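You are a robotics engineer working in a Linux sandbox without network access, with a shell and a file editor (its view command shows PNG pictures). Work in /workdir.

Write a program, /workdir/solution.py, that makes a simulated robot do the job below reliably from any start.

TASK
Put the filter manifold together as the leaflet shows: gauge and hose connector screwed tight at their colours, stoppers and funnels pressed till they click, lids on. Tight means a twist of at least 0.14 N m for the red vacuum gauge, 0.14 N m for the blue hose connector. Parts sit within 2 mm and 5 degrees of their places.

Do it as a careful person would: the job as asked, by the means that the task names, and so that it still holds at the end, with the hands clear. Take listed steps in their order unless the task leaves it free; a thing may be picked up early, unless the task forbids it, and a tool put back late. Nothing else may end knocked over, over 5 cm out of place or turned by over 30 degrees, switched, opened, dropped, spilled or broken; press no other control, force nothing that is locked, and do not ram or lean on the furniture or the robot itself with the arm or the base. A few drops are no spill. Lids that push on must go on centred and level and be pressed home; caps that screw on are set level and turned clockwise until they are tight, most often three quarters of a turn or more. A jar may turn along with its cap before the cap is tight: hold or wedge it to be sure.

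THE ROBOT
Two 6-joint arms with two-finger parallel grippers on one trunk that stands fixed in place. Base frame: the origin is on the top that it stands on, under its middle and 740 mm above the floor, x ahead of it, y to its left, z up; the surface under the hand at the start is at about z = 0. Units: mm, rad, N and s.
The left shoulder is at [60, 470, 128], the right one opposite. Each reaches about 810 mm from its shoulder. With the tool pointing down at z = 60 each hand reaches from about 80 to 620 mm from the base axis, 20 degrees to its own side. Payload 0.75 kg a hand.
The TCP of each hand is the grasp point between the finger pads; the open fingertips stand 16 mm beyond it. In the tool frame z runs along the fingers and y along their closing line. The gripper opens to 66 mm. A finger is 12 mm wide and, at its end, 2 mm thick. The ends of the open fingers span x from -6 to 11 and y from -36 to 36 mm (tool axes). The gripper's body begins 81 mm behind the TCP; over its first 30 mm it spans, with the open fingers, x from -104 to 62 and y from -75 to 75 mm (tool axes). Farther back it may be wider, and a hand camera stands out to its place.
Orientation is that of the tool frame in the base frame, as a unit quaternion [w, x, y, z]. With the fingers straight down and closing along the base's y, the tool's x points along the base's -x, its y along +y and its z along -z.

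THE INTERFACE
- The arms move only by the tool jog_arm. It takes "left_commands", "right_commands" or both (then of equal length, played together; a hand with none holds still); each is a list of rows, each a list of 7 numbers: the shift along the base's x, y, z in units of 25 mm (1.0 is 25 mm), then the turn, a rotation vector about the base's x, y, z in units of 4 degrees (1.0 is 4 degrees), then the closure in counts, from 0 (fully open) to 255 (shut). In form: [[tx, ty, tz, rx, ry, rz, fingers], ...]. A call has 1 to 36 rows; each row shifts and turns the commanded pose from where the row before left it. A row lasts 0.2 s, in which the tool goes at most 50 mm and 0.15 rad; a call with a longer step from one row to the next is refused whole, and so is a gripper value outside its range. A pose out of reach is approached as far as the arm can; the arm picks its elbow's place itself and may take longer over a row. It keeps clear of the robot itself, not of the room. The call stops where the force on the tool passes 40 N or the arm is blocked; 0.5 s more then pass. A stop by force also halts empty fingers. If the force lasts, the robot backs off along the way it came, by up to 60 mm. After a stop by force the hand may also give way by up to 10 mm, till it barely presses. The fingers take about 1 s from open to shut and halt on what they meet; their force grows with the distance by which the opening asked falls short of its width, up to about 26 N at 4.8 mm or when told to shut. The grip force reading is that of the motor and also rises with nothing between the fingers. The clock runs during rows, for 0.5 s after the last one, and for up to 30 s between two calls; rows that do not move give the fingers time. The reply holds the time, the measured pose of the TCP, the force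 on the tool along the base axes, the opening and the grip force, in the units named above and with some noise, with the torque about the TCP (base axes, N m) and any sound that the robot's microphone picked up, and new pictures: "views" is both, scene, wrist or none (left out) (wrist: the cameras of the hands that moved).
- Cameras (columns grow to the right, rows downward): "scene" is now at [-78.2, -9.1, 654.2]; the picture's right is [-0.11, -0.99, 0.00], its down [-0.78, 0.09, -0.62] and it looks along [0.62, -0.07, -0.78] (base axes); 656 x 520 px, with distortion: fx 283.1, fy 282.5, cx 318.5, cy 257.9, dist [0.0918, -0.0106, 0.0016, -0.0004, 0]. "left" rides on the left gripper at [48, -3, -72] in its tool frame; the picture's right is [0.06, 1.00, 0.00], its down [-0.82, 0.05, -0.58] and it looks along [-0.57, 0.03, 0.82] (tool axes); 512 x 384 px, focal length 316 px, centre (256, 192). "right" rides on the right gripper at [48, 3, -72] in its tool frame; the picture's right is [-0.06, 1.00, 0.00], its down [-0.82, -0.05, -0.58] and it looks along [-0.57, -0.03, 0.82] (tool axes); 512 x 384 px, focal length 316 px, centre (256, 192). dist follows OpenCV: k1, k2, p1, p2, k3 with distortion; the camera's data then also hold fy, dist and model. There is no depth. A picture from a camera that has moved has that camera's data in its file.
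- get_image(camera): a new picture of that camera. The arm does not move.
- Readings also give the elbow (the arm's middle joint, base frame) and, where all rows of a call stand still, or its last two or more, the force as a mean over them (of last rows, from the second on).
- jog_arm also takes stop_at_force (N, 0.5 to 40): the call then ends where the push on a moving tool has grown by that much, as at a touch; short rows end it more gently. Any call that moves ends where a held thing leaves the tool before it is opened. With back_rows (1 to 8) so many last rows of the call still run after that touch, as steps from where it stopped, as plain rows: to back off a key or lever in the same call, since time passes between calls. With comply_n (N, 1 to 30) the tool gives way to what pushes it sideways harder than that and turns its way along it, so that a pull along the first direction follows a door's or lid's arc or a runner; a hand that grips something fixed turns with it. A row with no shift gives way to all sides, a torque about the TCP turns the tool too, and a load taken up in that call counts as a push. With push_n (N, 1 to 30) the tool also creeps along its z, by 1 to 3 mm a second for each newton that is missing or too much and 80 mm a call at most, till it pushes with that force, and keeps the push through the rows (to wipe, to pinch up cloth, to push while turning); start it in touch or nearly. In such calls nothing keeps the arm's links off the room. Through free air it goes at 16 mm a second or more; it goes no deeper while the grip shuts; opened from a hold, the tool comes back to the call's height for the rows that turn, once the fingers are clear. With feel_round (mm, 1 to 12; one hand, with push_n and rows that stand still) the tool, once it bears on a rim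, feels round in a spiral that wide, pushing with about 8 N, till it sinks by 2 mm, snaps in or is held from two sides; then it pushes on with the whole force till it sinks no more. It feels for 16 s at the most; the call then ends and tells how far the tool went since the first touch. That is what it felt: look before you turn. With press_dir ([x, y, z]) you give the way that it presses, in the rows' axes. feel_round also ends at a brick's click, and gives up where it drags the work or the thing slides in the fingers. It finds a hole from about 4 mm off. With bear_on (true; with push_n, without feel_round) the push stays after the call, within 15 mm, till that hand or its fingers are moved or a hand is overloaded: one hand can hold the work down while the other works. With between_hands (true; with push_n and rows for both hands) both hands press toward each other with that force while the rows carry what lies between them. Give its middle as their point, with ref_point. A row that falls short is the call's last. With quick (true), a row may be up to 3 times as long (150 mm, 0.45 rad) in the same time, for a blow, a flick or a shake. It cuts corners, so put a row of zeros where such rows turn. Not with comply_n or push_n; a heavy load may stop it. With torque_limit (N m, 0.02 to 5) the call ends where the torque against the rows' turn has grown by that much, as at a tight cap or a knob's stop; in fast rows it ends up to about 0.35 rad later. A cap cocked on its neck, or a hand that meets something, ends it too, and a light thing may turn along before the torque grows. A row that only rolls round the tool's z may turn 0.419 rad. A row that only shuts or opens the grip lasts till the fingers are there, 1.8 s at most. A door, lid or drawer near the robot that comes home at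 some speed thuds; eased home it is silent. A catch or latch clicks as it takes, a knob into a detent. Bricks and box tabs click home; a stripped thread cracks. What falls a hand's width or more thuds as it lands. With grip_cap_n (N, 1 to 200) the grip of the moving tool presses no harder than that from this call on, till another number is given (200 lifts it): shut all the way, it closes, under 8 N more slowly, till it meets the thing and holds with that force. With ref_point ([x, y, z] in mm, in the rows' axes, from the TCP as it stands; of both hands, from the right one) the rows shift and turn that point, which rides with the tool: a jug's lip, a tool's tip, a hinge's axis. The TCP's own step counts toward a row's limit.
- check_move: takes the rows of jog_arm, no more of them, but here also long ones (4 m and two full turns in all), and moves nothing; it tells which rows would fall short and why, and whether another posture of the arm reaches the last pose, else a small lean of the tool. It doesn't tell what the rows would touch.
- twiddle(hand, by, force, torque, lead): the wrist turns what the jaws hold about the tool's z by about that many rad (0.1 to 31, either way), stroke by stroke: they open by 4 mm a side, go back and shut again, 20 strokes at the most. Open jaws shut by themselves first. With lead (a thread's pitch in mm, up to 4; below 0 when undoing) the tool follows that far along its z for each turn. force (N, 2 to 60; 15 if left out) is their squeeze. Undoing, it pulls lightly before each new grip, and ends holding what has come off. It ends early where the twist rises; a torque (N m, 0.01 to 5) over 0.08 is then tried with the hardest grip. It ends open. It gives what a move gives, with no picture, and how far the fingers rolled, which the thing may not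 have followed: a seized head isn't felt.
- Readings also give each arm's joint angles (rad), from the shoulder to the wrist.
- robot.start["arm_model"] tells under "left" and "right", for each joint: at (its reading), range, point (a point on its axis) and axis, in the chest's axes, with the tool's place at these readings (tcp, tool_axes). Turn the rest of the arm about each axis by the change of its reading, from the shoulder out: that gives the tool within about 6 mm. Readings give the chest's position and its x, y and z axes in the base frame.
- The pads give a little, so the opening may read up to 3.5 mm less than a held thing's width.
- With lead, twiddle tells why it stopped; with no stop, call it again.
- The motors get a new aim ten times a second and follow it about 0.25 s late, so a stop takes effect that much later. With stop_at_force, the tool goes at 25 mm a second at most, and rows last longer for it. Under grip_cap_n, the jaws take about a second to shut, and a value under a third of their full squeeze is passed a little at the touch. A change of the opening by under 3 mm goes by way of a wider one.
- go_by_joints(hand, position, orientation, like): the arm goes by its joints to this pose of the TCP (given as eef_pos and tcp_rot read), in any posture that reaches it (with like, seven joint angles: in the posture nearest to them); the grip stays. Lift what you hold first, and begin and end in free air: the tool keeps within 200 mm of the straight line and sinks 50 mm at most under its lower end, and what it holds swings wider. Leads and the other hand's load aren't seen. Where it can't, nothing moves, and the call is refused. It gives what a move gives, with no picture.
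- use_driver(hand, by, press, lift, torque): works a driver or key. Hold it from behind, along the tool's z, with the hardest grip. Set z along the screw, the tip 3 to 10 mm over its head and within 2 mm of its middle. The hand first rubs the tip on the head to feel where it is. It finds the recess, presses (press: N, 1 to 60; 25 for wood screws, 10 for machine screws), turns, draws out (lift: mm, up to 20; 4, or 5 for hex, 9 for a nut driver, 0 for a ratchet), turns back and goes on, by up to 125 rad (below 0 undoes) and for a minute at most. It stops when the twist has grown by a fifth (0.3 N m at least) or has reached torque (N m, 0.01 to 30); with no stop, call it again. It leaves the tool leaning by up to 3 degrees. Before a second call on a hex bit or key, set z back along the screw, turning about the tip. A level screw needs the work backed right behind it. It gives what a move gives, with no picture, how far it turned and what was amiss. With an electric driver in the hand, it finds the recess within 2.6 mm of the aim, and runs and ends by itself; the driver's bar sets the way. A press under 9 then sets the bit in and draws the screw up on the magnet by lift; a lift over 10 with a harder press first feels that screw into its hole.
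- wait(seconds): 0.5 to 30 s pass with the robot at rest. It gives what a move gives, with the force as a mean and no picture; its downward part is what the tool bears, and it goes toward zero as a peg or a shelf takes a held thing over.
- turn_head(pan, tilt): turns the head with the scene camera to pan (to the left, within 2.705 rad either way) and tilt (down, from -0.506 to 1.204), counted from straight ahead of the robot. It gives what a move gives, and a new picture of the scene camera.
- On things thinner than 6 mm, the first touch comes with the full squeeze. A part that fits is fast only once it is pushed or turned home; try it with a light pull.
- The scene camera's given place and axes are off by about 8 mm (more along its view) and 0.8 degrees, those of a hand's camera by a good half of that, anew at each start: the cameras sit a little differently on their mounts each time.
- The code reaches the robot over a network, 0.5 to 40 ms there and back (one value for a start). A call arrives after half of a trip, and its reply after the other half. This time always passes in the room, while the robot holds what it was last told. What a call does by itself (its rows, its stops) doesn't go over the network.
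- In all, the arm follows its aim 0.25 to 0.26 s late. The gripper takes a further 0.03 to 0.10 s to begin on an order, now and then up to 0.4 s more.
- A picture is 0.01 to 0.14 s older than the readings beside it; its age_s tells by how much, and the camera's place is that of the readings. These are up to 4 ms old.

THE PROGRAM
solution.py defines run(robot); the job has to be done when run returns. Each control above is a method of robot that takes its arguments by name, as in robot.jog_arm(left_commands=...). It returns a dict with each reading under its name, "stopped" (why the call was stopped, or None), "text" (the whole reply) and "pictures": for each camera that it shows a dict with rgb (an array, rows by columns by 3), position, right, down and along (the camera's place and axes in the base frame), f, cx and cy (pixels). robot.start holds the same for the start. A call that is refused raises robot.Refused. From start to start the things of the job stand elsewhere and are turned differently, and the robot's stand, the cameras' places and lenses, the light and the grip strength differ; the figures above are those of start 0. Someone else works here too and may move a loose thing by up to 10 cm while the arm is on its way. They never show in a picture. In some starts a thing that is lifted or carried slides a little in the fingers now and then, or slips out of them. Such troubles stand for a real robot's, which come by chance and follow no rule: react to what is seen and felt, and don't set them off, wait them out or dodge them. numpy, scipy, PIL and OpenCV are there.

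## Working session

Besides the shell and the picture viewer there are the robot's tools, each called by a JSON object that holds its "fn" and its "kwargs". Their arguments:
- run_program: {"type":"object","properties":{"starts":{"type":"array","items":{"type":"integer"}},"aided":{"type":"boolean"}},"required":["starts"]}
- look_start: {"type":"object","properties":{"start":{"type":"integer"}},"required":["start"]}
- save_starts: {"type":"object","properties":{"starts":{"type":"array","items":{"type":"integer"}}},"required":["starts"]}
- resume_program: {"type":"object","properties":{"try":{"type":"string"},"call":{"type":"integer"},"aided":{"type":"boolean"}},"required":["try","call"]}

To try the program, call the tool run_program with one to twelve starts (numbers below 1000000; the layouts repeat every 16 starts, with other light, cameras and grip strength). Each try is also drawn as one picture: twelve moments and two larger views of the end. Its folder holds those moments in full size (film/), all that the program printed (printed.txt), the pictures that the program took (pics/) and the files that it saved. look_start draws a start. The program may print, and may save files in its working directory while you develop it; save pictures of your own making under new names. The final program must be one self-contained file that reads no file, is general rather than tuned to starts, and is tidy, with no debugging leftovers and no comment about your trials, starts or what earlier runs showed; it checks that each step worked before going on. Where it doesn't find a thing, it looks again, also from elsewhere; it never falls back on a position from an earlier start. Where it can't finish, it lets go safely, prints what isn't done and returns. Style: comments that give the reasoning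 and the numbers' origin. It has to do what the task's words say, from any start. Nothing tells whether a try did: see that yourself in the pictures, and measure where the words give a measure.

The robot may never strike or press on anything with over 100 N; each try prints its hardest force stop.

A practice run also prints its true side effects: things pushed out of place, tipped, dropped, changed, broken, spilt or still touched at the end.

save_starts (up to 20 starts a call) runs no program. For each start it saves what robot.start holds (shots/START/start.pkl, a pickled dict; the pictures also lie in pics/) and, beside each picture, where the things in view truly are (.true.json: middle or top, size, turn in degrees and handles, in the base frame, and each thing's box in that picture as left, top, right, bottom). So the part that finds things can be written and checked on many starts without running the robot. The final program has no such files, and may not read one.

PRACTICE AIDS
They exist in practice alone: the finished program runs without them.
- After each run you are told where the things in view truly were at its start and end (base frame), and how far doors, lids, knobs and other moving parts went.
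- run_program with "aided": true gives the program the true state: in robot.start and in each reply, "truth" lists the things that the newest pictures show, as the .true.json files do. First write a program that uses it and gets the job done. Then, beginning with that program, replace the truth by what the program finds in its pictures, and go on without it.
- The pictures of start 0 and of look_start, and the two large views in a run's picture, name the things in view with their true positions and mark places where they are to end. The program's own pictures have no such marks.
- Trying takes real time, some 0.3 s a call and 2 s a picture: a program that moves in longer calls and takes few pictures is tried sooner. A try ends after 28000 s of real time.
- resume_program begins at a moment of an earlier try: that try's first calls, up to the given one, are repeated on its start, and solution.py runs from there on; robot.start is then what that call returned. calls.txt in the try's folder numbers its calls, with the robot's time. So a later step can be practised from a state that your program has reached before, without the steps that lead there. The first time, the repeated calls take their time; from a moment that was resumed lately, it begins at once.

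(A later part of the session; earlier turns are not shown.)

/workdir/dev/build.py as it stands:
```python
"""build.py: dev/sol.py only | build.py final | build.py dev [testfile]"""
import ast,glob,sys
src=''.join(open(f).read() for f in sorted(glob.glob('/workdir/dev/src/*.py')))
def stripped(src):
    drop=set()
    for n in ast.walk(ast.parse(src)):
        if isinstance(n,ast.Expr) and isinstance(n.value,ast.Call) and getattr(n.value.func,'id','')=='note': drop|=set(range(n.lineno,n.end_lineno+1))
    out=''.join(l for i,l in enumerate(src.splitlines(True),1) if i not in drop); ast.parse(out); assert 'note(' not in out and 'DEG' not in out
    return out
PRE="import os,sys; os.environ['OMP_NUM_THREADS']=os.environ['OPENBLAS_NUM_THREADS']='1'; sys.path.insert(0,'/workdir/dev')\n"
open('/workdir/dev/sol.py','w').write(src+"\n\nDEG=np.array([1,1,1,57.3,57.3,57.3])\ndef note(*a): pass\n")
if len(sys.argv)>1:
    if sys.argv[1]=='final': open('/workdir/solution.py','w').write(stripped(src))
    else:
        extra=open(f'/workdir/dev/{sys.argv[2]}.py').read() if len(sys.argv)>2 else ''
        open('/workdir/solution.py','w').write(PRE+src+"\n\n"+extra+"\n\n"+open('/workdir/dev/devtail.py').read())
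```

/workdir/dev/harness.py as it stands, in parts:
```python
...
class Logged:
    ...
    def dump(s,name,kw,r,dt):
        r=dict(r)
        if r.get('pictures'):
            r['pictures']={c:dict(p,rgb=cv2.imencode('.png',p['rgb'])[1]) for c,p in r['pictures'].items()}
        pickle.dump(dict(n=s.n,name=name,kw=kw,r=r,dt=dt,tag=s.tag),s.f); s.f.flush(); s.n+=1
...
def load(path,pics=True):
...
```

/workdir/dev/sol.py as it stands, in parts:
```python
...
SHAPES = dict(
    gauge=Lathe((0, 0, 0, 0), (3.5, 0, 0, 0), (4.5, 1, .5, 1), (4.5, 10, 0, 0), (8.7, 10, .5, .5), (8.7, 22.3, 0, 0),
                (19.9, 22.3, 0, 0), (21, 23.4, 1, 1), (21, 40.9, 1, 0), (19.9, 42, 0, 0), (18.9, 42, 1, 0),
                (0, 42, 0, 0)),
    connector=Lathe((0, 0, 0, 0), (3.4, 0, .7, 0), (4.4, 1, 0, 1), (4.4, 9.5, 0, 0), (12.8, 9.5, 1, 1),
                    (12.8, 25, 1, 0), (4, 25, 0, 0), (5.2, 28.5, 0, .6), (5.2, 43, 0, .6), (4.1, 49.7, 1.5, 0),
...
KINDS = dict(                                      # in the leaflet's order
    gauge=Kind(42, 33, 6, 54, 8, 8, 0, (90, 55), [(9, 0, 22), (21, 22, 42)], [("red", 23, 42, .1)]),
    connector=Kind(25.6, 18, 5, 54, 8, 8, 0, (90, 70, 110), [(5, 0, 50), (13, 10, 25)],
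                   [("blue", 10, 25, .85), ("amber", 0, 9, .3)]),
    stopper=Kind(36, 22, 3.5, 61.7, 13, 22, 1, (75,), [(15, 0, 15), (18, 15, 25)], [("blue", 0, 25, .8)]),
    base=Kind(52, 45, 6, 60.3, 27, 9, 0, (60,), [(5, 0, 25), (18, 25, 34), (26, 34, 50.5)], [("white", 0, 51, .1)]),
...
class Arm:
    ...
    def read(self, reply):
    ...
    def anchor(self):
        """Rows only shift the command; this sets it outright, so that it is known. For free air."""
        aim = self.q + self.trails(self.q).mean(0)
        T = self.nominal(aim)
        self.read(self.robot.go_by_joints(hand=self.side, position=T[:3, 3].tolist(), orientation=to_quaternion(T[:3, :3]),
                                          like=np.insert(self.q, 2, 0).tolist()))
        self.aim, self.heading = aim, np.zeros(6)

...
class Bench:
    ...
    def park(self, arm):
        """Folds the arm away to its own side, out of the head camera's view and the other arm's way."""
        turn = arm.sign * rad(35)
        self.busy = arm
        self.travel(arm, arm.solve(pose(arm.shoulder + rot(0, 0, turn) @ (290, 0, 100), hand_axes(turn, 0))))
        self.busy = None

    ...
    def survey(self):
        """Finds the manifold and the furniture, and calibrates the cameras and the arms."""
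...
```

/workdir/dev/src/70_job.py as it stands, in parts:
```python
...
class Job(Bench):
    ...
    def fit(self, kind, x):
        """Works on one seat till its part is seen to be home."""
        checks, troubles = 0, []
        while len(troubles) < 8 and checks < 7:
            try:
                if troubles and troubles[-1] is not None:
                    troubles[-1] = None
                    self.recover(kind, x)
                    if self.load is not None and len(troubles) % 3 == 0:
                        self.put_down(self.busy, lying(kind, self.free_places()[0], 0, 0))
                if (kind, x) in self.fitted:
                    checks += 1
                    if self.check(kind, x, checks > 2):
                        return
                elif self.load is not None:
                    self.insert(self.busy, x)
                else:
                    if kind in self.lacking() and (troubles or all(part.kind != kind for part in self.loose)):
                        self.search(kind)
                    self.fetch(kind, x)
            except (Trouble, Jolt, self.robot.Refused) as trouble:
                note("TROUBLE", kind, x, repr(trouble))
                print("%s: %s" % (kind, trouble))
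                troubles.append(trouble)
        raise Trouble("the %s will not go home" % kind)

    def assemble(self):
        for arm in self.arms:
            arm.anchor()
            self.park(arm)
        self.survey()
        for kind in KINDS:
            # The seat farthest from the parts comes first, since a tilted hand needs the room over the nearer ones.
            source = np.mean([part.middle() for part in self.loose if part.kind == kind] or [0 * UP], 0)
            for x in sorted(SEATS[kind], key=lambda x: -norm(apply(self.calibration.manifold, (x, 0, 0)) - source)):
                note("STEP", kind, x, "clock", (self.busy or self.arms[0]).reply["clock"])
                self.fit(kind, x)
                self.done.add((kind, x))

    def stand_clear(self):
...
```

```bash
cd /workdir && cat dev/src/60_bench.py; cat dev/harness.py dev/show.py
```

```text
# ---------------------------------------------------------------- the bench

class Trouble(Exception):
    """A step did not work."""


GLANCES = ((0, 0.85), (0.4, 0.8), (-0.4, 0.8), (0, 1.1))          # the head's pan and tilt; the first shows all
TALLEST = 90                                      # of the loose things: a funnel that leans on a tray's edge


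class Bench:
    """What is known of the table, and the means to get about over it and look."""

    def __init__(self, robot):
        self.robot = robot
        self.sounds = []                          # what the microphone has picked up
        self.arms = [Arm(robot, side, self.sounds) for side in ("left", "right")]
        self.calibration = Calibration(self.arms)
        self.loose, self.fitted, self.load = [], {}, None
        self.busy = None                          # the arm that is out of its parking place
        self.searches = 0
        self.furniture = cylinders(pose(), [(3000, -100, 0), (60, 0, 40), (30, 0, 700)])     # table, head's pole
        for arm in self.arms:
            self.furniture += cylinders(pose(arm.shoulder * (1, 1, 0)), [(105, 0, 25), (65, 0, 160)])

    # ---- getting about

    def solids(self, *but):
        rows, M = list(self.furniture), self.calibration.manifold
        if M is not None:
            for x, radius, top in [(x, 18, 75) for x in CUP_X] + [(-PORT_X, 11, 62), (PORT_X, 11, 62)]:
                rows += cylinders(M @ pose((x, 0, 0)), [(radius, 30, top)])
            along = M @ pose(R=rot(0, np.pi / 2, 0))
            rows += cylinders(shifted(along, 30 * UP), [(12.5, -150, 150)])
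            rows += cylinders(shifted(along, -10 * UP), [(63, -161, -152), (63, 152, 161)])
        for part, T in [(p, p.pose) for p in self.loose] + [(p, M @ p.pose) for p in self.fitted.values()]:
            if part not in but:
                rows += cylinders(T, KINDS[part.kind].bulk)
        return np.array(rows)

    def raised(self, arm, q, height):
        """The posture q lifted to a height, and drawn in toward the shoulder as far as reach demands."""
        T = arm.true(q)[0]
        inward = unit((arm.shoulder - T[:3, 3]) * (1, 1, 0))
        for pull in (0, 20, 45, 80, 120, -30, -70):
            up = arm.solve(shifted(T, max(height - T[2, 3], 0) * UP + pull * inward))
            if up is not None and abs(up - q).max() < 1.2:
                return up
        return q

    def travel(self, arm, q, **options):
        """Goes to a posture by the lowest way that keeps clear of everything known."""
        if q is None:
            raise Trouble("a place is out of reach")
        if self.busy not in (None, arm):
            self.park(self.busy)
        self.busy = arm
        solids = self.solids()

        def room(posture):
            return clearance(arm, posture, arm.width, solids, self.load)
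        # Under way the arm sags and cuts corners, hence 22 mm; at either end it may be as near as it has to.
        ends = [(arm.true(end)[0][:3, 3], room(end) - 1) for end in (arm.q, q)]
        # A long way leads over anything that may have been put there meanwhile.
        hanging = max(TIP_Z, self.load.pose[2, 3] if self.load else 0)
        lowest = (TALLEST + 20 + hanging) * (norm((ends[0][0] - ends[1][0])[:2]) > 110)
        best = (-np.inf, None)
        for height in [lowest] + [h for h in (90, 130, 170, 210, 260, 310) if h > lowest]:
            corners = [arm.q, self.raised(arm, arm.q, height), self.raised(arm, q, height), q]
            way = [p for a, b in zip(corners, corners[1:]) if abs(b - a).max() > 1e-6
                   for p in np.linspace(a, b, int(max(abs(b - a) / (.06, .06, .09, .12, .12, .13))) + 2)[1:]] or [q]
            spare = min(room(p) - min(22, *[r + 0.3 * norm(arm.true(p)[0][:3, 3] - end) for end, r in ends])
                        for p in way)
            best = max(best, (spare, way), key=lambda b: b[0])
            if spare >= 0:
                break
        note("  travel", arm.side, "height %.0f spare %.0f" % (height, best[0]))
        arm.move(best[1], **options)

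    def park(self, arm):
        """Folds the arm away to its own side, out of the head camera's view and the other arm's way."""
        turn = arm.sign * rad(35)
        self.busy = arm
        self.travel(arm, arm.solve(pose(arm.shoulder + rot(0, 0, turn) @ (290, 0, 100), hand_axes(turn, 0))))
        self.busy = None

    def nearest_arm(self, point):
        return min(self.arms, key=lambda arm: norm(arm.shoulder - point) - 80 * (arm is self.busy))

    def look_from(self, arm, point, distance, turn=0, tilt=0):
        """Moves the camera to see a point between the fingers, as near to this turn and tilt (degrees) as it can."""
        sight = apply(arm.mount, distance * unit(np.array([0, -0.15, 1])))
        options, solids = [], self.solids()
        for a, b in itertools.product(range(-120, 121, 20), range(-30, 51, 10)):
            R = hand_axes(bearing(point - arm.shoulder) + rad(a), rad(b))
            q = arm.solve(pose(point - R @ sight, R))
            if q is not None:
                options.append((strain(q) + ((a - turn) / 28) ** 2 + ((b - tilt) / 12) ** 2, q))

        def penalty(q):
            line = np.linspace(point, apply(arm.true(q)[0], arm.mount[:3, 3]), 11)[3:]
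            room = clearance(arm, q, arm.width, np.r_[solids, cylinders(pose(), [(3000, 0, TALLEST)])], self.load)
            return crowding(room, 30, 15) + 6 * ramp(distances(line, solids).min(), 18, 0)
        q = best_of(options, penalty)[1]
        if q is None:
            return None
        if self.load is None:
            arm.spread(OPEN)
        self.travel(arm, q, rest=2, views="wrist")
        return arm.view()

    def head_view(self, pan, tilt):
        if self.busy:
            self.park(self.busy)
        picture = self.robot.turn_head(pan=pan, tilt=tilt)["pictures"]["scene"]
        return View(picture, camera_pose(picture) @ self.calibration.head)

    # ---- measuring

    def assembly(self, but=None):
        return MANIFOLD + [s for part in self.fitted.values() if part is not but for s in part.model()]

    def screened(self, arm, but=None, manifold=True):
        """The hand camera's view, told what may stand in the way of the thing looked for."""
        view = arm.view()
        view.screens = [s for p in self.loose if p is not but for s in p.model()]
        if manifold:
            view.screens += moved(self.assembly(but), self.calibration.manifold)
        if self.load is not None:
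            view.hidden |= view.shadow(self.load.model(arm.tool() @ self.load.pose), 4)
        return view

    def see_manifold(self, arm, but=None):
        """The manifold's pose as it seems from here, which is what counts for this hand; None if it doesn't show."""
        view = self.screened(arm, manifold=False)
        if but is not None:
            view.screens += moved(but.model(), self.calibration.manifold)
        note("VIEW", view, arm.side, "manifold", self.calibration.manifold, self.assembly(but) and list(self.fitted))
        fit = self.calibration.see_manifold(view, self.assembly(but), arm)
        note("  manifold", fit and "q %.2f n %d" % fit[2:], fit and gap(fit.pose, self.calibration.manifold) * DEG,
             self.calibration.manifold[:2, 3])
        # The fit was made from the camera's pose as it was known before this picture.
        return None if fit is None else arm.tool() @ arm.mount @ inv(view.pose) @ fit.pose

    def see_part(self, arm, part, shift, turn):
        """Refines a loose part's pose, which may be off by so much."""
        view = self.screened(arm, part)
        fit = view.fit(part.model(pose()), part.pose, part.cov + part.doubt(shift, turn))
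        note("  part", part.kind, "q %.2f n %d" % fit[2:], "colour %.2f" % colouring(view, part.kind, fit.pose),
             gap(fit.pose, part.pose) * DEG, "at", fit.pose[:3, 3])
        if fit.quality * colouring(view, part.kind, fit.pose) < 0.42:
            return False
        part.pose, part.cov = fit.pose, fit.cov
        return True

    def see_load(self, arm):
        """Measures how the part sits in the fingers. It can slide and swing along them, but hardly across."""
        view, tool, load = arm.view(), arm.tool(), self.load
        turned = np.kron(np.eye(2), tool[:3, :3])
        fits = [view.fit(load.model(pose()), tool @ load.pose,
                         turned @ load.doubt(k * np.array([1.5, .6, 1.5]), k * np.array([.03, .06, .03])) @ turned.T)
                for k in (1, 3)]
        fit = fits[fits[1].quality > fits[0].quality + 0.05]       # a big slide has to be plain to see
        note("  load", ["%.2f" % f.quality for f in fits], "mid", Part(load.kind, inv(tool) @ fit.pose).middle(),
             "slid", Part(load.kind, inv(tool) @ fit.pose).middle() - load.middle(), "axis",
             (inv(tool) @ fit.pose)[:3, 2] * 57.3, "w", arm.width)
        if fit.quality < 0.4:
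            raise Trouble("the %s does not show in the fingers" % load.kind)
        load.pose = inv(tool) @ fit.pose

    # ---- getting to know the room

    def find(self, finder, name):
        for glance in GLANCES:
            view = self.head_view(*glance)
            fit = finder(view)
            note("find", name, fit and (fit.quality, fit.pose[:3, 3]))
            if fit and fit.quality > 0.52:
                return view, fit.pose
        raise Trouble("the %s is not to be seen" % name)

    def calibrate(self, arm):
        """Pictures of the manifold from different sides show the joints' zero errors and the camera's mount.

        Returns the evidence that the ports' colours are the way round that the model has them.
        """
        fingers_seen = manifold_seen = evidence = 0
        for along, distance, turn, tilt in ((0, 300, 0, 0), (-70, 250, 70, 10), (70, 250, -70, 10), (0, 230, 0, 35),
                                            (-90, 220, -30, -15), (90, 220, 30, -15), (0, 260, 40, 25)):
            if self.look_from(arm, apply(self.calibration.manifold, (along, 0, 40)), distance, turn, tilt):
                if fingers_seen < 2:
                    fingers_seen += bool(self.calibration.see_fingers(arm))
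                M = self.see_manifold(arm)
                if M is not None:
                    manifold_seen += 1
                    view = arm.view()
                    for side in (-1, 1):
                        port = view.shadow([(PORT, M @ pose((side * PORT_X, 0, 0)))]) & ~view.hidden
                        evidence += side * (tints(view)["blue"] - tints(view)["red"])[port].sum()
        note("calibrated", arm.side, fingers_seen, manifold_seen, evidence, arm.offsets * 1e3)
        if manifold_seen < 4:
            raise Trouble("the manifold does not show in the %s hand's camera" % arm.side)
        return evidence

    def survey(self):
        """Finds the manifold and the furniture, and calibrates the cameras and the arms."""
        view, M = self.find(find_manifold, "manifold")
        self.calibration.put_manifold(M, 25, 0.05)
        self.calibration.see_manifold(view, MANIFOLD)
        board = flattened(self.find(find_board, "leaflet")[1])
        # Thick rollers stand for the board, with 10 mm to spare. The wall is 205 mm behind its foot.
        for along in range(0, 301, 50):
            self.furniture += cylinders(board @ BOARD[0][1] @ pose((90, 0, along), rot(np.pi / 2, 0, 0)),
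                                        [(100, -222, 222)])
        self.furniture += cylinders(board @ pose(R=rot(0, np.pi / 2, 0)), [(3000, 205, 1000)])
        evidence = sum(self.calibrate(arm) for arm in self.arms)
        if abs(evidence) < 100:                   # a port's band covers some 200 pixels in each picture
            raise Trouble("the ports' colours do not show")
        if evidence < 0:
            self.calibration.manifold = self.calibration.manifold @ pose(R=rot(0, 0, np.pi))

    def find_manifold_again(self):
        """For when it has been moved. It can't have turned far, so its ends are still known."""
        def finder(view):
            poses = [self.calibration.manifold @ pose(R=rot(0, 0, turn)) for turn in rad(np.arange(-48, 49, 4))]
            fits = [view.fit(self.assembly(), T, doubt((6, 6, 2), (0.005, 0.005, 0.04)))
                    for T in view.likeliest(self.assembly(), poses, 130, 4)]
            return max(fits, key=lambda fit: fit.quality, default=None)
        self.calibration.put_manifold(self.find(finder, "manifold")[1], 5, 0.02)
        middle = apply(self.calibration.manifold, 60 * UP)
        for turn in (-40, 40):
            arm = self.nearest_arm(middle)
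            if self.look_from(arm, middle, 300, turn, 10):
                self.see_manifold(arm)

    # ---- finding the loose parts

    def lacking(self):
        """The kinds of which some part is not accounted for."""
        known = [part.kind for part in (*self.loose, *self.fitted.values(), self.load) if part]
        return [kind for kind in KINDS if known.count(kind) < len(SEATS[kind])]

    def explained(self, view):
        known = moved(self.assembly(), self.calibration.manifold) + [s for p in self.loose for s in p.model()]
        ahead = [(solid, T) for solid, T in known if (T[:3, 3] - view.pose[:3, 3]) @ view.pose[:3, 2] > 60]
        return view.hidden | view.shadow(ahead, 2)

    def clues(self, view):
        """Patches of the parts' colours that nothing known accounts for, as (rank, tint, place, view).

        The hoses' sleeves have the same colours, but lie farther from the manifold than its parts tend to.
        """
        free, furniture = ~self.explained(view), np.array(self.furniture)
        return [(score - norm(place - self.calibration.manifold[:3, 3]) / 700, tint, place, view)
                for tint, patch in PATCHES.items() for score, place in spots(view, tints(view)[tint] * free, *patch)
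                if distances(place[None], furniture)[0] > 3]

    def overviews(self):
        """The head sees the whole table; the hands see behind what stands on it."""
        yield self.head_view(*GLANCES[0])
        for arm, (reach, turn) in itertools.product(self.arms, ((520, 75), (520, 35), (250, 60), (250, 0), (520, -5))):
            view = self.look_from(arm, arm.shoulder * (1, 1, 0) + rot(0, 0, -arm.sign * rad(turn)) @ (reach, 0, 20), 340)
            if view:
                yield view
        for glance in GLANCES[1:]:
            yield self.head_view(*glance)

    def examine(self, kinds, place):
        """Looks at a place from two sides, other ones in each search, and notes the part that is there."""
        arm, views = self.nearest_arm(place), []
        for turn in ((-35, 35), (0, 70), (-70, 0))[self.searches % 3]:
            if self.look_from(arm, place, 215, turn, 5):
                views.append(self.screened(arm))
                note("VIEW", views[-1], arm.side, "examine", kinds, place, views[-1].screens)
        if views:
            score, part = max((identify((views[0], views[-1]), kind, place) for kind in kinds), key=lambda s: s[0])
            note("examine", kinds, place, "score %.2f" % score,
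                 part and (part.kind, part.pose[:3, 3].round(), round(np.degrees(angle(part.pose[:3, 2], UP)))))
            if score > 0.48 and all(norm(part.middle() - other.middle()) > 15 for other in self.loose):
                self.loose.append(part)
        return views

    def search(self, wanted):
        """Looks for all parts that are not accounted for, from more and more places till a wanted one is known."""
        for overview in self.overviews():
            clues, examined = self.clues(overview), []
            while clues:
                # The gauge's dial is as white as a frit, so white things come last.
                clues.sort(key=lambda clue: clue[0] - 9 * (clue[1] == "white"))
                _, tint, place, view = clues.pop()
                kinds = [kind for kind in self.lacking() if KINDS[kind].marks[0][0] == tint]
                if (kinds and all(t != tint or norm(p - place) > 25 for t, p in examined)
                        and not view.at(self.explained(view), view.project(place[None]))[0]):
                    examined.append((tint, place))
                    for closer in self.examine(kinds, place):
                        clues += [clue for clue in self.clues(closer) if norm(clue[2] - place) < 70]
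            self.searches += 1
            if any(part.kind == wanted for part in self.loose):
                return
        raise Trouble("no %s is to be found" % wanted)


import pickle, time, numpy as np, cv2
from kin import *
class Logged:
    def __init__(s,robot):
        s.r=robot; s.start=robot.start; s.Refused=robot.Refused; s.f=open('log.pkl','wb'); s.n=0; s.tag=''
        s.dump('start',{},robot.start,0)
    def dump(s,name,kw,r,dt):
        r=dict(r)
        if r.get('pictures'):
            r['pictures']={c:dict(p,rgb=cv2.imencode('.png',p['rgb'])[1]) for c,p in r['pictures'].items()}
        pickle.dump(dict(n=s.n,name=name,kw=kw,r=r,dt=dt,tag=s.tag),s.f); s.f.flush(); s.n+=1
    def __getattr__(s,name):
        def f(**kw):
            t=time.time(); r=getattr(s.r,name)(**kw); s.dump(name,kw,r,time.time()-t); return r
        return f
def load(path,pics=True):
    out=[]
    with open(path,'rb') as f:
        while True:
            try: e=pickle.load(f)
            except (EOFError,pickle.UnpicklingError): break
            if pics:
                for p in (e['r'].get('pictures') or {}).values(): p['rgb']=cv2.imdecode(p['rgb'],1)
            out.append(e)
    return out
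import sys, cv2, numpy as np
sys.path.insert(0,'/workdir/dev')
from harness import load
# show.py out cols scale crop(x0,y0,x1,y1|-) run:n[,n..][:cam] ...   wrist pictures are turned by 180 deg
out,cols,sc,crop=sys.argv[1],int(sys.argv[2]),float(sys.argv[3]),sys.argv[4]
ims=[]
for a in sys.argv[5:]:
    a=a.split(':'); L=load(f'/workdir/runs/{a[0]}/log.pkl',pics=False); ns=[]
    for t in a[1].split(','):
        if '-' in t: i,j=t.split('-'); ns+=range(int(i),int(j)+1)
        else: ns.append(int(t))
    for e in L:
        if e['n'] in ns:
            for c,p in (e['r'].get('pictures') or {}).items():
                if len(a)>2 and c!=a[2]: continue
                im=cv2.imdecode(p['rgb'],1)[...,::-1]
                if c!='scene': im=im[::-1,::-1]
                if crop!='-': x0,y0,x1,y1=map(int,crop.split(',')); im=im[y0:y1,x0:x1]
                im=cv2.resize(np.ascontiguousarray(im),None,fx=sc,fy=sc,interpolation=cv2.INTER_CUBIC if sc>1 else cv2.INTER_AREA)
                if ims and im.shape!=ims[0].shape: im=cv2.resize(im,ims[0].shape[1::-1],interpolation=cv2.INTER_AREA)
                cv2.putText(im,f"{a[0][4:]}:{e['n']}{c[0]} {e['tag'][:28]}",(3,13),0,0.42,(0,255,255),1); ims.append(im)
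while len(ims)%cols: ims.append(np.zeros_like(ims[0]))
cv2.imwrite(out,np.vstack([np.hstack(ims[i:i+cols]) for i in range(0,len(ims),cols)]))
```

```bash
cd /workdir && cat dev/src/30_vision.py dev/src/35_finding.py; python dev/build.py dev
```

```text
# ---------------------------------------------------------------- fitting outlines to pictures

Fit = namedtuple("Fit", "pose cov quality count")


def camera_pose(picture):
    u, _, v = np.linalg.svd(np.array([picture["right"], picture["down"], picture["along"]], float).T)
    return pose(picture["position"], u @ v)


class View:
    """A picture, the pose it was taken from, and the places in it that something else hides."""

    def __init__(self, picture, T):
        self.pose, self.dist = T, picture.get("dist")
        self.f = np.array([picture["f"], picture.get("fy", picture["f"])])
        self.centre = np.array([picture["cx"], picture["cy"]]) - 0.5     # counted from a pixel's middle
        self.image = cv2.GaussianBlur(picture["rgb"].astype(np.float32), (0, 0), 0.6)
        self.size = np.array(self.image.shape[1::-1])
        self.hidden = np.zeros(self.image.shape[:2], bool)
        self.screens = []                          # solids in the base frame that may stand in the way
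        self.field = None

    def project(self, P):
        X = (P - self.pose[:3, 3]) @ self.pose[:3, :3]
        u = (X[..., :2] / np.maximum(X[..., 2:], 1)).clip(-8, 8)
        if self.dist is not None:
            k1, k2, p1, p2, k3 = self.dist
            x, y = u[..., 0], u[..., 1]
            r2 = np.minimum(x * x + y * y, 3)                # the lens model holds inside the picture only
            k = 1 + r2 * (k1 + r2 * (k2 + r2 * k3))
            u = np.stack([x * k + 2 * p1 * x * y + p2 * (r2 + 2 * x * x),
                          y * k + 2 * p2 * x * y + p1 * (r2 + 2 * y * y)], -1)
        return u * self.f + self.centre

    def at(self, image, uv, outside=0):
        """The image's values at these places."""
        i = uv.round().astype(int)
        inside = ((i > 2) & (i < self.size - 3)).all(-1)
        values = image[i[..., 1] * inside, i[..., 0] * inside]
        values[~inside] = outside
        return values

    def shadow(self, model, margin=0):
        """Where the model covers the picture, widened by a margin in pixels."""
        mask = np.zeros(self.hidden.shape, np.uint8)
        for solid, T in model:
            for hull in solid.hulls:
                cv2.fillConvexPoly(mask, cv2.convexHull(self.project(apply(T, hull)).round().astype(np.int32)), 1)
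        return cv2.dilate(mask, np.ones((2 * margin + 1,) * 2, np.uint8)) > 0

    def outline(self, model, T, hidden):
        """Points on the model's visible edges, about 5 px apart: place and tangent in the model, and weight."""
        eye = apply(inv(T), self.pose[:3, 3])
        rows = []
        for solid, S in model:
            local = apply(inv(S), eye)
            e = solid.edges(local, 5 * norm(local - solid.points.mean(0)) / self.f[0])
            rows.append(np.c_[apply(S, e[:, :3]), e[:, 3:6] @ S[:3, :3].T, e[:, 6:9] @ S[:3, :3].T, e[:, 9]])
        e = np.concatenate(rows)
        e = e[~self.at(hidden, self.project(apply(T, e[:, :3])), True)]
        for solid, S in model + moved(self.screens, inv(T)):
            e = e[~solid.hides(apply(inv(S), eye), apply(inv(S), e[:, :3] + 0.15 * e[:, 6:9]))]
        return e[:, :3], e[:, 3:6], e[:, 9]

    def linearise(self, points, tangents, T):
        """The points' places in the picture, the edges' normals, and how the places follow a small motion."""
        P = apply(T, points)
        uv = self.project(P)
        J = np.stack([self.project(P + 0.1 * axis) - uv for axis in np.eye(3)], -1) / 0.1
        t = unit(np.einsum("nij,nj->ni", J, tangents @ T[:3, :3].T))
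        return uv, t[:, ::-1] * [1, -1], np.concatenate([J, cross((P - T[:3, 3])[:, None], J)], -1)

    def nearest_edges(self, uv, n, reach):
        """Looks along each normal for an edge: its distance in pixels, and its strength from 0 to 1."""
        s = np.arange(-reach - 1, reach + 1.01, 0.5)
        line = uv[:, None] + s[:, None] * n[:, None]
        colours = sum(cv2.remap(self.image, (line + k * (n[:, None, ::-1] * [1, -1])).astype(np.float32), None,
                                cv2.INTER_LINEAR, borderMode=cv2.BORDER_REPLICATE) for k in (-1, 0, 1))
        g = norm(colours[:, 2:] - colours[:, :-2], axis=2) / (3 * np.sqrt(3))       # grey levels per pixel
        peak = (g[:, 1:-1] > g[:, :-2]) & (g[:, 1:-1] >= g[:, 2:])
        score = peak * np.minimum(g[:, 1:-1], 25) * np.exp(-(s[2:-2] / reach) ** 2)
        i, j = np.arange(len(g)), score.argmax(1) + 1
        a, b, c = g[i, j - 1], g[i, j], g[i, j + 1]
        found = score.max(1) > 0
        return found * (s[j + 1] + 0.25 * (a - c) / np.minimum(a - 2 * b + c, -1e-6)), found * np.minimum(b / 6, 1)

    def agreement(self, uv, n, weights, reach):
        """For each shift of up to `reach` pixels: how well the picture's edges run along the outline."""
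        if self.field is None:
            soft = cv2.GaussianBlur(self.image, (0, 0), 1.0)
            gx, gy = cv2.Sobel(soft, -1, 1, 0) / 8, cv2.Sobel(soft, -1, 0, 1) / 8
            xx, xy, yy = (gx * gx).mean(2), (gx * gy).mean(2), (gy * gy).mean(2)
            gain = np.minimum(np.sqrt(xx + yy) / 6, 1) / (xx + yy + 1e-6) * ~self.hidden
            # Twice the edge's direction, so that it doesn't matter which side is the brighter one.
            self.field = [np.pad(part * gain, 120) for part in (xx - yy, 2 * xy)]
        total = np.zeros((2 * reach + 1,) * 2, np.float32)
        places = uv.round().astype(int).clip(-30, self.size + 29) + 120
        for (x, y), a, b in zip(places.tolist(), (weights * (n[:, 0] ** 2 - n[:, 1] ** 2)).tolist(),
                                (weights * 2 * n[:, 0] * n[:, 1]).tolist()):
            window = np.s_[y - reach:y + reach + 1, x - reach:x + reach + 1]
            total += a * self.field[0][window] + b * self.field[1][window]
        return total / weights.sum()

    def likeliest(self, model, poses, reach, count):
        """The few of these poses whose outlines suit the picture best when shifted by up to `reach` mm."""
        scored = []
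        for T in poses:
            points, tangents, weights = self.outline(model, T, self.hidden)
            if len(points) >= 12:
                uv, n, J = self.linearise(points, tangents, T)
                drift = J.mean(0)[:, :2]           # the thing slides on the table
                pixels = int(min(reach * norm(drift, 2), 60))
                score = self.agreement(uv, n, weights, pixels)
                shift = np.array(np.unravel_index(score.argmax(), score.shape))[::-1] - pixels
                scored.append((score.max(), shifted(T, np.r_[np.linalg.lstsq(drift, shift, rcond=None)[0], 0])))
        return [T for _, T in sorted(scored, key=lambda s: -s[0])[:count]]

    def fit(self, model, T0, cov, hidden=None):
        """The model's pose that suits the picture best, given that it is near T0 with this covariance."""
        hidden = self.hidden if hidden is None else hidden
        points, tangents, weights = self.outline(model, T0, hidden)
        best, best_score = Fit(T0, cov, 0.0, 0), -np.inf
        if len(points) < 12:
            return best
        prior = np.linalg.inv(cov)
        uv, n, J = self.linearise(points, tangents, T0)
        # The doubt splits into a shift of the whole outline, which is searched through, and a change
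        # of its form, which is sampled.
        drift = J.mean(0)
        drift_cov = drift @ cov @ drift.T + np.eye(2)
        gain = cov @ drift.T @ np.linalg.inv(drift_cov)
        form_cov = cov - gain @ drift @ cov
        across = np.einsum("ni,nij->nj", n, J)
        blur = np.sqrt(np.einsum("ni,ij,nj->n", across, form_cov, across).mean())
        reach = int(min(3 * np.sqrt(drift_cov.diagonal().max()) + 1, 90))
        shifts = np.stack(np.meshgrid(*[np.arange(-reach, reach + 1)] * 2), -1)
        penalty = 0.006 * np.einsum("abi,ij,abj->ab", shifts, np.linalg.inv(drift_cov), shifts)
        draws = np.random.default_rng(0).multivariate_normal(np.zeros(6), form_cov, int(min(1 + 2 * blur ** 2, 40)))
        draws[0] = 0
        some, starts = np.s_[::1 + len(points) // 160], []
        for d in draws:
            for _ in range(1 + (reach > 25)):      # a long shift changes the form too, so it is searched again
                uv, n, _ = self.linearise(points[some], tangents[some], nudge(T0, d))
                score = self.agreement(uv, n, weights[some], reach) - penalty
                d = d + gain @ shifts.reshape(-1, 2)[score.argmax()]
            starts.append((score.max(), d))
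        for _, d in sorted(starts, key=lambda s: -s[0])[:4]:
            fit = self.refine(model, nudge(T0, d), T0, prior, hidden, blur)
            d = gap(fit.pose, T0)
            score = fit.quality - 0.004 * d @ prior @ d
            if score > best_score:
                best, best_score = fit, score
        return best

    def refine(self, model, T, T0, prior, hidden, blur):
        reaches = [6, 4] * int(blur > 2.5) + [4, 3, 3, 2, 2, 2]
        for k, reach in enumerate(reaches):
            if k in (0, len(reaches) - 3):
                points, tangents, weights = self.outline(model, T, hidden)
                if len(points) < 12:
                    return Fit(T0, np.linalg.inv(prior), 0.0, 0)
            uv, n, J = self.linearise(points, tangents, T)
            across = np.einsum("ni,nij->nj", n, J)
            offset, strength = self.nearest_edges(uv, n, reach)
            # An edge is good to 0.35 px, but neighbours err alike: at most 60 count as independent.
            w = weights * strength / (1 + (offset / (0.4 * reach)) ** 2) * min(1, 60 / len(uv)) / 0.35 ** 2
            cov = np.linalg.inv(across.T * w @ across + prior)
            T = nudge(T, cov @ (across.T @ (w * offset) - prior @ gap(T, T0)))
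        return Fit(T, cov, float(np.average(strength * np.exp(-(offset / 0.8) ** 2), weights=weights)), len(uv))


# ---------------------------------------------------------------- finding things by colour

CELL = 3.0                                        # the table's top within the arms' reach, as a grid
TABLE = np.stack(np.meshgrid(np.arange(-30, 750, CELL), np.arange(-690, 690, CELL), 0.0, indexing="ij"), -1)[:, :, 0]
# For each tint: the height and radius of the patch that a part shows of it, and the least score that counts.
PATCHES = dict(red=(30, 18, .15), blue=(20, 13, .15), amber=(40, 36, .3), dark=(22, 7, .45), white=(30, 20, .35))


def ramp(x, low, high):
    return np.clip((x - low) / (high - low), 0, 1)


@functools.lru_cache(4)
def tints(view):
    """For each colour that things are told by: how well each pixel suits it, from 0 to 1.

    Light and cameras differ, so colours are taken as ratios to the wooden table, which is the warmer
    half of the light pixels on its top. Against it stoppers are 1.1 bluer in ln(red / blue), funnels
    0.5 warmer, and white parts 0.28 brighter in ln(blue).
    """
    logs = np.log(view.image + 5)
    top = view.at(logs, view.project(TABLE[35:190:3, 80:-80:3].reshape(-1, 3)))
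    warm = top[:, 0] - top[:, 2]
    light = (top[:, 1] > 4.2) & (abs(warm) < 0.4)
    wood = np.median(top[light & (warm >= np.median(warm[light]))], 0) if light.sum() > 20 else np.log([169, 160, 143])
    r, g, b = (logs - wood).transpose(2, 0, 1)
    lit = ramp(g, -2.2, -1.8)                      # black has no colour
    return dict(blue=ramp(b - r, 0.6, 0.85) * lit, red=ramp(r - g, 0.3, 0.5) * lit,
                amber=ramp(r - b, 0.15, 0.3) * ramp(g - b, 0.08, 0.2) * lit,
                white=ramp(b, 0.05, 0.18) * ramp(b - r, 0.45, 0.3), dark=ramp(g, -0.6, -1.1),
                wood=ramp(abs(r - b), 0.14, 0.08) * ramp(g, -0.45, -0.3))


def from_above(view, image, height):
    """An image as seen from straight above, for things at this height."""
    return view.at(image, view.project(TABLE + height * UP)).astype(np.float32)


def disc_mean(image, radius):
    size = 2 * int(round(radius / CELL)) + 1
    disc = cv2.getStructuringElement(cv2.MORPH_ELLIPSE, (size, size)).astype(np.float32)
    return cv2.filter2D(image, -1, disc / disc.sum())


def peaks(score, radius, least):
    """Scores and grid places of the local maxima, best first."""
    size = 2 * int(radius / CELL) + 1
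    score = cv2.GaussianBlur(score, (0, 0), 1.0)
    found = np.argwhere((score == cv2.dilate(score, np.ones((size, size), np.uint8))) & (score > least))
    return sorted(((float(score[i, j]), (i, j)) for i, j in found), reverse=True)


def spots(view, tint, height, radius, least):
    """Round patches of a tint with little of it around them: their scores and places."""
    image = from_above(view, tint, height)
    score = (disc_mean(image, radius) - disc_mean(image, 2 * radius)) * 4 / 3       # the disc less the ring
    return [(s, TABLE[cell] + height * UP) for s, cell in peaks(score, 20, least)]


def find_manifold(view):
    """Five dark things in a row, the feet and the cups' holes, give guesses; the outline decides."""
    dark = tints(view)["dark"]
    low, high = from_above(view, dark, 15), from_above(view, dark, 70)
    foot, beside, hole = disc_mean(low, 3), disc_mean(low, 9), disc_mean(high, 9) - disc_mean(high, 27)
    turns, scores = rad(np.arange(0, 180, 4)), []
    for turn in turns:
        def there(image, x, y):
            return np.roll(image, -(rot(0, 0, turn)[:2, :2] @ (x, y) / CELL).round().astype(int), (0, 1))
        feet = [np.mean([there(foot, s * 156, y) - there(beside, s * 190, y) for y in (-45, -25, 25, 45)], 0)
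                for s in (-1, 1)]
        holes = [there(hole, x, 0) for x in CUP_X]
        scores.append(sum(feet) + np.minimum(*feet) + sum(holes) + np.min(holes, 0))
    guesses = [pose(TABLE[cell], rot(0, 0, turns[np.argmax([s[cell] for s in scores])]))
               for _, cell in peaks(np.max(scores, 0), 20, 0.3)[:5]]
    fits = [view.fit(MANIFOLD, T, doubt((8, 8, 8), (0.015, 0.015, 0.05))) for T in guesses]
    return max(fits, key=lambda fit: fit.quality, default=None)


def find_board(view):
    """The board with the leaflet, which stands at the back of the table and faces the robot."""
    poses = [pose((x, y, 0), rot(0, 0, turn)) for x in range(400, 701, 50) for y in range(-300, 301, 50)
             for turn in (-0.08, 0, 0.08)]
    fits = [view.fit(BOARD, T, doubt((12, 12, 6), (0.015, 0.03, 0.04))) for T in view.likeliest(BOARD, poses, 28, 4)]
    return max(fits, key=lambda fit: fit.quality, default=None)


Piece = namedtuple("Piece", "hulls")


def colouring(view, kind, T):
    """From 0 to 1: whether the part's coloured pieces show their tints, as far as they are in sight."""
    result = 1.0
    for tint, low, high, share in KINDS[kind].marks:
        piece, rest = (view.shadow([(Piece([h for h in SHAPES[kind].hulls if (low < h[:, 2].mean() < high) == own]), T)])
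                       for own in (True, False))
        seen = piece & ~rest & ~view.hidden
        if seen.sum() > 30:
            result *= min(tints(view)[tint][seen].mean() / share, 1)
    return result


def identify(views, kind, place):
    """The likeliest pose of a part that rests near this place, and a score. One view alone leaves its lean in doubt."""
    model, best = [(SHAPES[kind], pose())], (0.0, None)
    ground = place * (1, 1, 0) + (9 if kind == "frit" else 3) * UP   # table or 6 mm tray; frits lie on 12 mm posts
    # Leans in degrees, headings to try, guesses to keep, doubt in the lean, and a handicap for being less likely.
    ways = (((0,), 1, 1, 0.008, 0), ((13,), 6, 2, 0.08, 0.04), (KINDS[kind].leans, 24, 3, 0.08, 0.02),
            ((180,) * (kind != "frit"), 1, 1, 0.03, 0.15))
    for (first, second), (leans, headings, keep, slack, handicap) in itertools.product((views, views[::-1]), ways):
        poses = [lying(kind, ground, rad(lean), 2 * np.pi * k / headings) for lean in leans for k in range(headings)]
        for T in first.likeliest(model, poses, 30, keep):
            part = Part(kind, T)
            fit = first.fit(model, T, part.doubt((3, 3, 5), slack))
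            fits = [fit := view.fit(model, fit.pose, fit.cov + part.doubt(1.2, 0.008)) for view in (second, first)]
            score = np.mean([f.quality * colouring(v, kind, f.pose) for v, f in zip((second, first), fits)]) - handicap
            best = max(best, (score, Part(kind, fit.pose, fit.cov)), key=lambda b: b[0])
    return best
```

{"fn": "run_program", "kwargs": {"starts": [8,15], "aided": true}}

```text
start 8: the program crashed; ended at 95 s after 24 calls; force stops 0; side effects: none; picture: runs/014_start8/film.png
truly, at the start (base frame, mm): steel manifold middle [330.0, -30.0, 38.0], turned -90.0 degrees; filter base middle [429.0, 406.0, 31.0], turned -179.0 degrees; glass frit middle [367.0, 373.0, 17.0], turned -90.0 degrees; funnel lid middle [367.0, -257.0, 19.0], turned -90.0 degrees; filter base middle [441.0, -82.0, 25.0], turned 15.0 degrees; glass frit middle [367.0, 285.0, 17.0], turned -90.0 degrees; funnel lid middle [367.0, -345.0, 19.0], turned -90.0 degrees; filter base middle [443.0, 234.0, 31.0], turned -171.0 degrees; glass frit middle [367.0, 197.0, 17.0], turned -90.0 degrees; funnel lid middle [367.0, -433.0, 19.0], turned -90.0 degrees; blue stopper middle [232.0, 346.0, 15.0], turned -83.0 degrees; filter funnel middle [465.0, -189.0, 42.0], turned -41.0 degrees; blue stopper middle [250.0, 261.0, 19.0], turned 118.0 degrees; filter funnel middle [591.0, -342.0, 39.0], turned 152.0 degrees; blue stopper middle [194.0, 93.0, 13.0], turned -138.0 degrees; filter funnel middle [487.0, -483.0, 42.0], turned 82.0 degrees
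truly, at the end (base frame, mm): steel manifold middle [330.0, -30.0, 38.0], turned -90.0 degrees; glass frit middle [367.0, 373.0, 17.0], turned -90.0 degrees; funnel lid middle [367.0, -257.0, 19.0], turned -90.0 degrees; filter base middle [441.0, -82.0, 25.0], turned 15.0 degrees; glass frit middle [367.0, 285.0, 17.0], turned -90.0 degrees; funnel lid middle [367.0, -345.0, 19.0], turned -90.0 degrees; funnel lid middle [367.0, -433.0, 19.0], turned -90.0 degrees; blue stopper middle [232.0, 346.0, 15.0], turned -83.0 degrees; filter funnel middle [465.0, -189.0, 42.0], turned -41.0 degrees; blue stopper middle [250.0, 261.0, 19.0], turned 118.0 degrees; filter funnel middle [591.0, -342.0, 39.0], turned 152.0 degrees; blue stopper middle [194.0, 93.0, 13.0], turned -138.0 degrees; filter funnel middle [487.0, -483.0, 42.0], turned 82.0 degrees; red vacuum gauge middle [295.0, -310.0, 27.0], turned -118.0 degrees; blue hose connector middle [281.0, -430.0, 31.0], turned -179.0 degrees; yellow coupling middle [250.0, -632.0, 14.0], turned -126.0 degrees
Traceback (most recent call last):
  File "solution.py", line 1703, in run
    try: _run(RB[0])
         ~~~~^^^^^^^
  File "solution.py", line 1682, in run
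    work()
    ~~~~^^
  File "solution.py", line 1668, in assemble
    self.fit(kind, x)
    ~~~~~~~~^^^^^^^^^
  File "solution.py", line 1650, in fit
    self.search(kind)
    ~~~~~~~~~~~^^^^^^
  File "solution.py", line 1232, in search
    for closer in self.examine(kinds, place):
                  ~~~~~~~~~~~~^^^^^^^^^^^^^^
  File "solution.py", line 1211, in examine
    note("VIEW", views[-1], arm.side, "examine", kinds, place, views[-1].screens)
    ~~~~^^^^^^^^^^^^^^^^^^^^^^^^^^^^^^^^^^^^^^^^^^^^^^^^^^^^^^^^^^^^^^^^^^^^^^^^^
  File "solution.py", line 1697, in note
    v=a[1]; pickle.dump(dict(n=RB[0].n-1,pose=v.pose,hidden=np.packbits(v.hidden),rest=a[2:]),VIEWS); VIEWS.flush(); return
            ~~~~~~~~~~~^^^^^^^^^^^^^^^^^^^^^^^^^^^^^^^^^^^^^^^^^^^^^^^^^^^^^^^^^^^^^^^^^^^^^^^^^^^^^
_pickle.PicklingError: Can't pickle <class '<run_path>.Lathe'>: import of module '<run_path>' failed

start 15: the program crashed; ended at 96 s after 24 calls; force stops 0; side effects: none; picture: runs/014_start15/film.png
truly, at the start (base frame, mm): steel manifold middle [290.0, -24.0, 38.0], turned -88.0 degrees; filter base middle [414.0, 402.0, 31.0], turned -10.0 degrees; glass frit middle [317.0, 373.0, 17.0], turned -90.0 degrees; funnel lid middle [317.0, -257.0, 19.0], turned -90.0 degrees; filter base middle [105.0, 245.0, 25.0], turned -121.0 degrees; glass frit middle [317.0, 285.0, 17.0], turned -90.0 degrees; funnel lid middle [317.0, -345.0, 19.0], turned -90.0 degrees; filter base middle [165.0, 32.0, 25.0], turned 53.0 degrees; glass frit middle [317.0, 197.0, 17.0], turned -90.0 degrees; funnel lid middle [317.0, -433.0, 19.0], turned -90.0 degrees; blue stopper middle [232.0, 373.0, 19.0], turned -90.0 degrees; filter funnel middle [421.0, -132.0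, 39.0], turned -101.0 degrees; blue stopper middle [246.0, 192.0, 19.0], turned 117.0 degrees; filter funnel middle [443.0, -346.0, 45.0], turned -46.0 degrees; blue stopper middle [113.0, 116.0, 13.0], turned -51.0 degrees; filter funnel middle [551.0, -445.0, 39.0], turned -38.0 degrees
truly, at the end (base frame, mm): steel manifold middle [290.0, -24.0, 38.0], turned -88.0 degrees; filter base middle [414.0, 402.0, 31.0], turned -10.0 degrees; funnel lid middle [317.0, -257.0, 19.0], turned -90.0 degrees; filter base middle [105.0, 245.0, 25.0], turned -121.0 degrees; funnel lid middle [317.0, -345.0, 19.0], turned -90.0 degrees; filter base middle [165.0, 32.0, 25.0], turned 53.0 degrees; glass frit middle [317.0, 197.0, 17.0], turned -90.0 degrees; funnel lid middle [317.0, -433.0, 19.0], turned -90.0 degrees; blue stopper middle [232.0, 373.0, 19.0], turned -90.0 degrees; filter funnel middle [421.0, -132.0, 39.0], turned -101.0 degrees; filter funnel middle [443.0, -346.0, 45.0], turned -46.0 degrees; blue stopper middle [113.0, 116.0, 13.0], turned -51.0 degrees; filter funnel middle [551.0, -445.0, 39.0], turned -38.0 degrees; red vacuum gauge middle [233.0, -237.0, 27.0], turned 57.0 degrees; blue hose connector middle [197.0, -364.0, 31.0], turned -83.0 degrees; yellow coupling middle [200.0, -632.0, 14.0], turned -126.0 degrees
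Traceback (most recent call last):
  File "solution.py", line 1703, in run
    try: _run(RB[0])
         ~~~~^^^^^^^
  File "solution.py", line 1682, in run
    work()
    ~~~~^^
  File "solution.py", line 1668, in assemble
    self.fit(kind, x)
    ~~~~~~~~^^^^^^^^^
  File "solution.py", line 1650, in fit
    self.search(kind)
    ~~~~~~~~~~~^^^^^^
  File "solution.py", line 1232, in search
    for closer in self.examine(kinds, place):
                  ~~~~~~~~~~~~^^^^^^^^^^^^^^
  File "solution.py", line 1211, in examine
    note("VIEW", views[-1], arm.side, "examine", kinds, place, views[-1].screens)
    ~~~~^^^^^^^^^^^^^^^^^^^^^^^^^^^^^^^^^^^^^^^^^^^^^^^^^^^^^^^^^^^^^^^^^^^^^^^^^
  File "solution.py", line 1697, in note
    v=a[1]; pickle.dump(dict(n=RB[0].n-1,pose=v.pose,hidden=np.packbits(v.hidden),rest=a[2:]),VIEWS); VIEWS.flush(); return
            ~~~~~~~~~~~^^^^^^^^^^^^^^^^^^^^^^^^^^^^^^^^^^^^^^^^^^^^^^^^^^^^^^^^^^^^^^^^^^^^^^^^^^^^^
_pickle.PicklingError: Can't pickle <class '<run_path>.Lathe'>: import of module '<run_path>' failed
```

```bash
cd /workdir && cat > dev/devtail.py <<'EOF'
import time,pickle,types,copy,traceback
from harness import Logged
np.set_printoptions(precision=1,suppress=True,linewidth=200)
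_m=types.ModuleType(__name__); _m.__dict__.update(globals()); sys.modules[__name__]=_m
DEG=np.array([1,1,1,57.3,57.3,57.3]); LOG=open('notes.txt','w'); RB=[None]; JOB=[None]
class P(pickle.Pickler):
    def persistent_id(s,o):
        if o is RB[0]: return 'robot'
        if isinstance(o,dict) and 'rgb' in o: return 'pic'
        for k,v in SHAPES.items():
            if o is v: return 'shape '+k
class U(pickle.Unpickler):
    def persistent_load(s,p): return RB[0] if p=='robot' else None if p=='pic' else SHAPES[p[6:]]
def note(*a):
    if a and a[0]=='VIEW':
        v=a[1]; P(VIEWS).dump(dict(n=RB[0].n-1,pose=v.pose,hidden=np.packbits(v.hidden),rest=a[2:])); VIEWS.flush(); return
    if a and a[0] in ('STEP','TRY'):
        with open('ck_%d.pkl'%(RB[0].n-1),'wb') as f: P(f).dump(JOB[0])
    print(RB[0].n-1,*a,file=LOG,flush=True)
VIEWS=open('views.pkl','wb')
_run=run; _Job=Job; _init=Job.__init__
def _new_init(s,robot):
    if RESUME:
        s.__dict__.update(U(open(RESUME,'rb')).load().__dict__)
        for a in s.arms: a.reply=dict(a.reply,pictures={})
        s.begin=lambda: None
    else: _init(s,robot)
    JOB[0]=s
Job.__init__=_new_init
P.reducer_override=lambda s,o: (str,('',)) if isinstance(o,types.LambdaType) and o.__name__=='<lambda>' else NotImplemented
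def run(robot):
    RB[0]=Logged(robot); t=time.process_time()
    if RESUME: RB[0].n=int(RESUME.split('ck_')[1][:-4])+1
    try: _run(RB[0])
    except Exception: print(''.join(traceback.format_exc().splitlines(True)[-9:])); note(traceback.format_exc())
    finally: note('END cpu %.0f'%(time.process_time()-t))
EOF
python - <<'EOF'
import re
p='/workdir/dev/build.py'; s=open(p).read()
s=s.replace("""        extra=open(f'/workdir/dev/{sys.argv[2]}.py').read() if len(sys.argv)>2 else ''
""","""        opts=dict(a.split('=') for a in sys.argv[2:])
        extra=open(f'/workdir/dev/{opts["test"]}.py').read() if 'test' in opts else ''
        extra+="\\nRESUME=%r\\n"%('/workdir/runs/%s/ck_%s.pkl'%tuple(opts['resume'].split(':')) if 'resume' in opts else None)
""")
open(p,'w').write(s)
p='/workdir/dev/src/70_job.py'; s=open(p).read()
s=s.replace('''    def assemble(self):
        for arm in self.arms:
            arm.anchor()
            self.park(arm)
        self.survey()
        for kind in KINDS:
''','''    def begin(self):
        for arm in self.arms:
            arm.anchor()
            self.park(arm)
        self.survey()

    def assemble(self):
        self.begin()
        for kind in KINDS:
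''')
s=s.replace('''                note("STEP", kind, x, "clock", (self.busy or self.arms[0]).reply["clock"])
                self.fit(kind, x)
                self.done.add((kind, x))
''','''                if (kind, x) not in self.done:
                    note("STEP", kind, x, "clock", (self.busy or self.arms[0]).reply["clock"])
                    self.fit(kind, x)
                    self.done.add((kind, x))
''')
s=s.replace('''                if (kind, x) in self.fitted:
                    checks += 1''','''                note("TRY")
                if (kind, x) in self.fitted:
                    checks += 1''')
open(p,'w').write(s)
EOF
python dev/build.py dev; cat runs/014_start8/notes.txt; head -30 runs/014_start8/calls.txt | cut -c1-150
```

```text
1   travel left height 125 spare 190
3   travel right height 125 spare 190
5 find manifold (0.6929589253781998, array([333.3, -28.5,   8.9]))
6 find leaflet (0.7949367930781523, array([539.9, -34.4,   6.1]))
6   travel left height 125 spare 125
7   manifold q 0.78 n 307 [ 1.9 10.  -5.6  1.6 -0.4  0.6] [331.5 -29.2]
7   travel left height 0 spare 71
8   manifold q 0.83 n 317 [-1.4  2.3 -1.8  0.2  0.5  0.3] [333.5 -29. ]
8   travel left height 125 spare 50
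9   manifold q 0.76 n 404 [-2.1 -2.4  2.3 -0.2  0.   0.3] [336.3 -29.7]
9   travel left height 125 spare 29
10   manifold q 0.72 n 382 [-0.2 -0.2  0.1  0.   0.1  0. ] [336.1 -29.6]
10   travel left height 125 spare 30
11   manifold q 0.81 n 262 [ 1.3  1.1  0.   0.1 -0.1  0. ] [335.5 -29.3]
11   travel left height 125 spare 40
12   manifold q 0.75 n 263 [-0.7 -1.2  0.7 -0.2  0.1 -0. ] [335.3 -29.6]
12   travel left height 125 spare 58
13   manifold q 0.80 n 292 [ 0.6  0.6 -0.2  0.1 -0.   0.1] [335.  -29.8]
13 calibrated left 2 7 -1267.0048 [ -1.1  -1.1  -0.6   1.4 -21.8 -12.7]
13   travel left height 125 spare 63
14   travel right height 125 spare 124
15   manifold q 0.68 n 365 [-8.2  5.  -2.5  0.2  0.3  3.2] [331.1 -32.2]
15   travel right height 0 spare 82
16   manifold q 0.68 n 396 [-0.2  1.6  2.1  0.1 -0.1 -0.3] [332.7 -31.6]
16   travel right height 125 spare 71
17   manifold q 0.73 n 298 [-0.6 -3.  -0.1 -0.3  0.2 -0.2] [333.3 -31.1]
17   travel right height 125 spare 24
18   manifold q 0.70 n 429 [ 1.5  1.9  1.   0.1  0.1 -0. ] [332.6 -31.4]
18   travel right height 0 spare 24
19   manifold q 0.66 n 260 [-1.2  0.4  0.1  0.1  0.2  0.2] [332.2 -31.5]
19   travel right height 125 spare 43
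20   manifold q 0.72 n 271 [ 0.9 -0.9 -0.1 -0.  -0.2  0. ] [331.9 -31.8]
20   travel right height 125 spare 46
21   manifold q 0.71 n 315 [ 0.6  0.2 -0.1  0.  -0.1 -0.1] [331.9 -31.8]
21 calibrated right 2 7 -1304.6838 [ -0.9   1.2   9.5 -15.3 -10.4  51.6]
21 STEP gauge -138.3 clock 82.1
21   travel right height 125 spare 67
23   travel left height 125 spare 65
24 END cpu 8
1 0.8 s go_by_joints
2 6.4 s jog_arm
3 7.1 s go_by_joints
4 12.8 s jog_arm
5 13.9 s turn_head
6 16.1 s turn_head
7 23.8 s jog_arm
8 27.6 s jog_arm
9 32.4 s jog_arm
10 35.7 s jog_arm
11 39.2 s jog_arm
12 42.7 s jog_arm
13 45.2 s jog_arm
14 52.5 s jog_arm
15 59.1 s jog_arm
16 63.4 s jog_arm
17 68.7 s jog_arm
18 73.1 s jog_arm
19 76.0 s jog_arm
20 79.5 s jog_arm
21 82.1 s jog_arm
22 87.3 s jog_arm
23 88.3 s turn_head
24 95.4 s jog_arm
```

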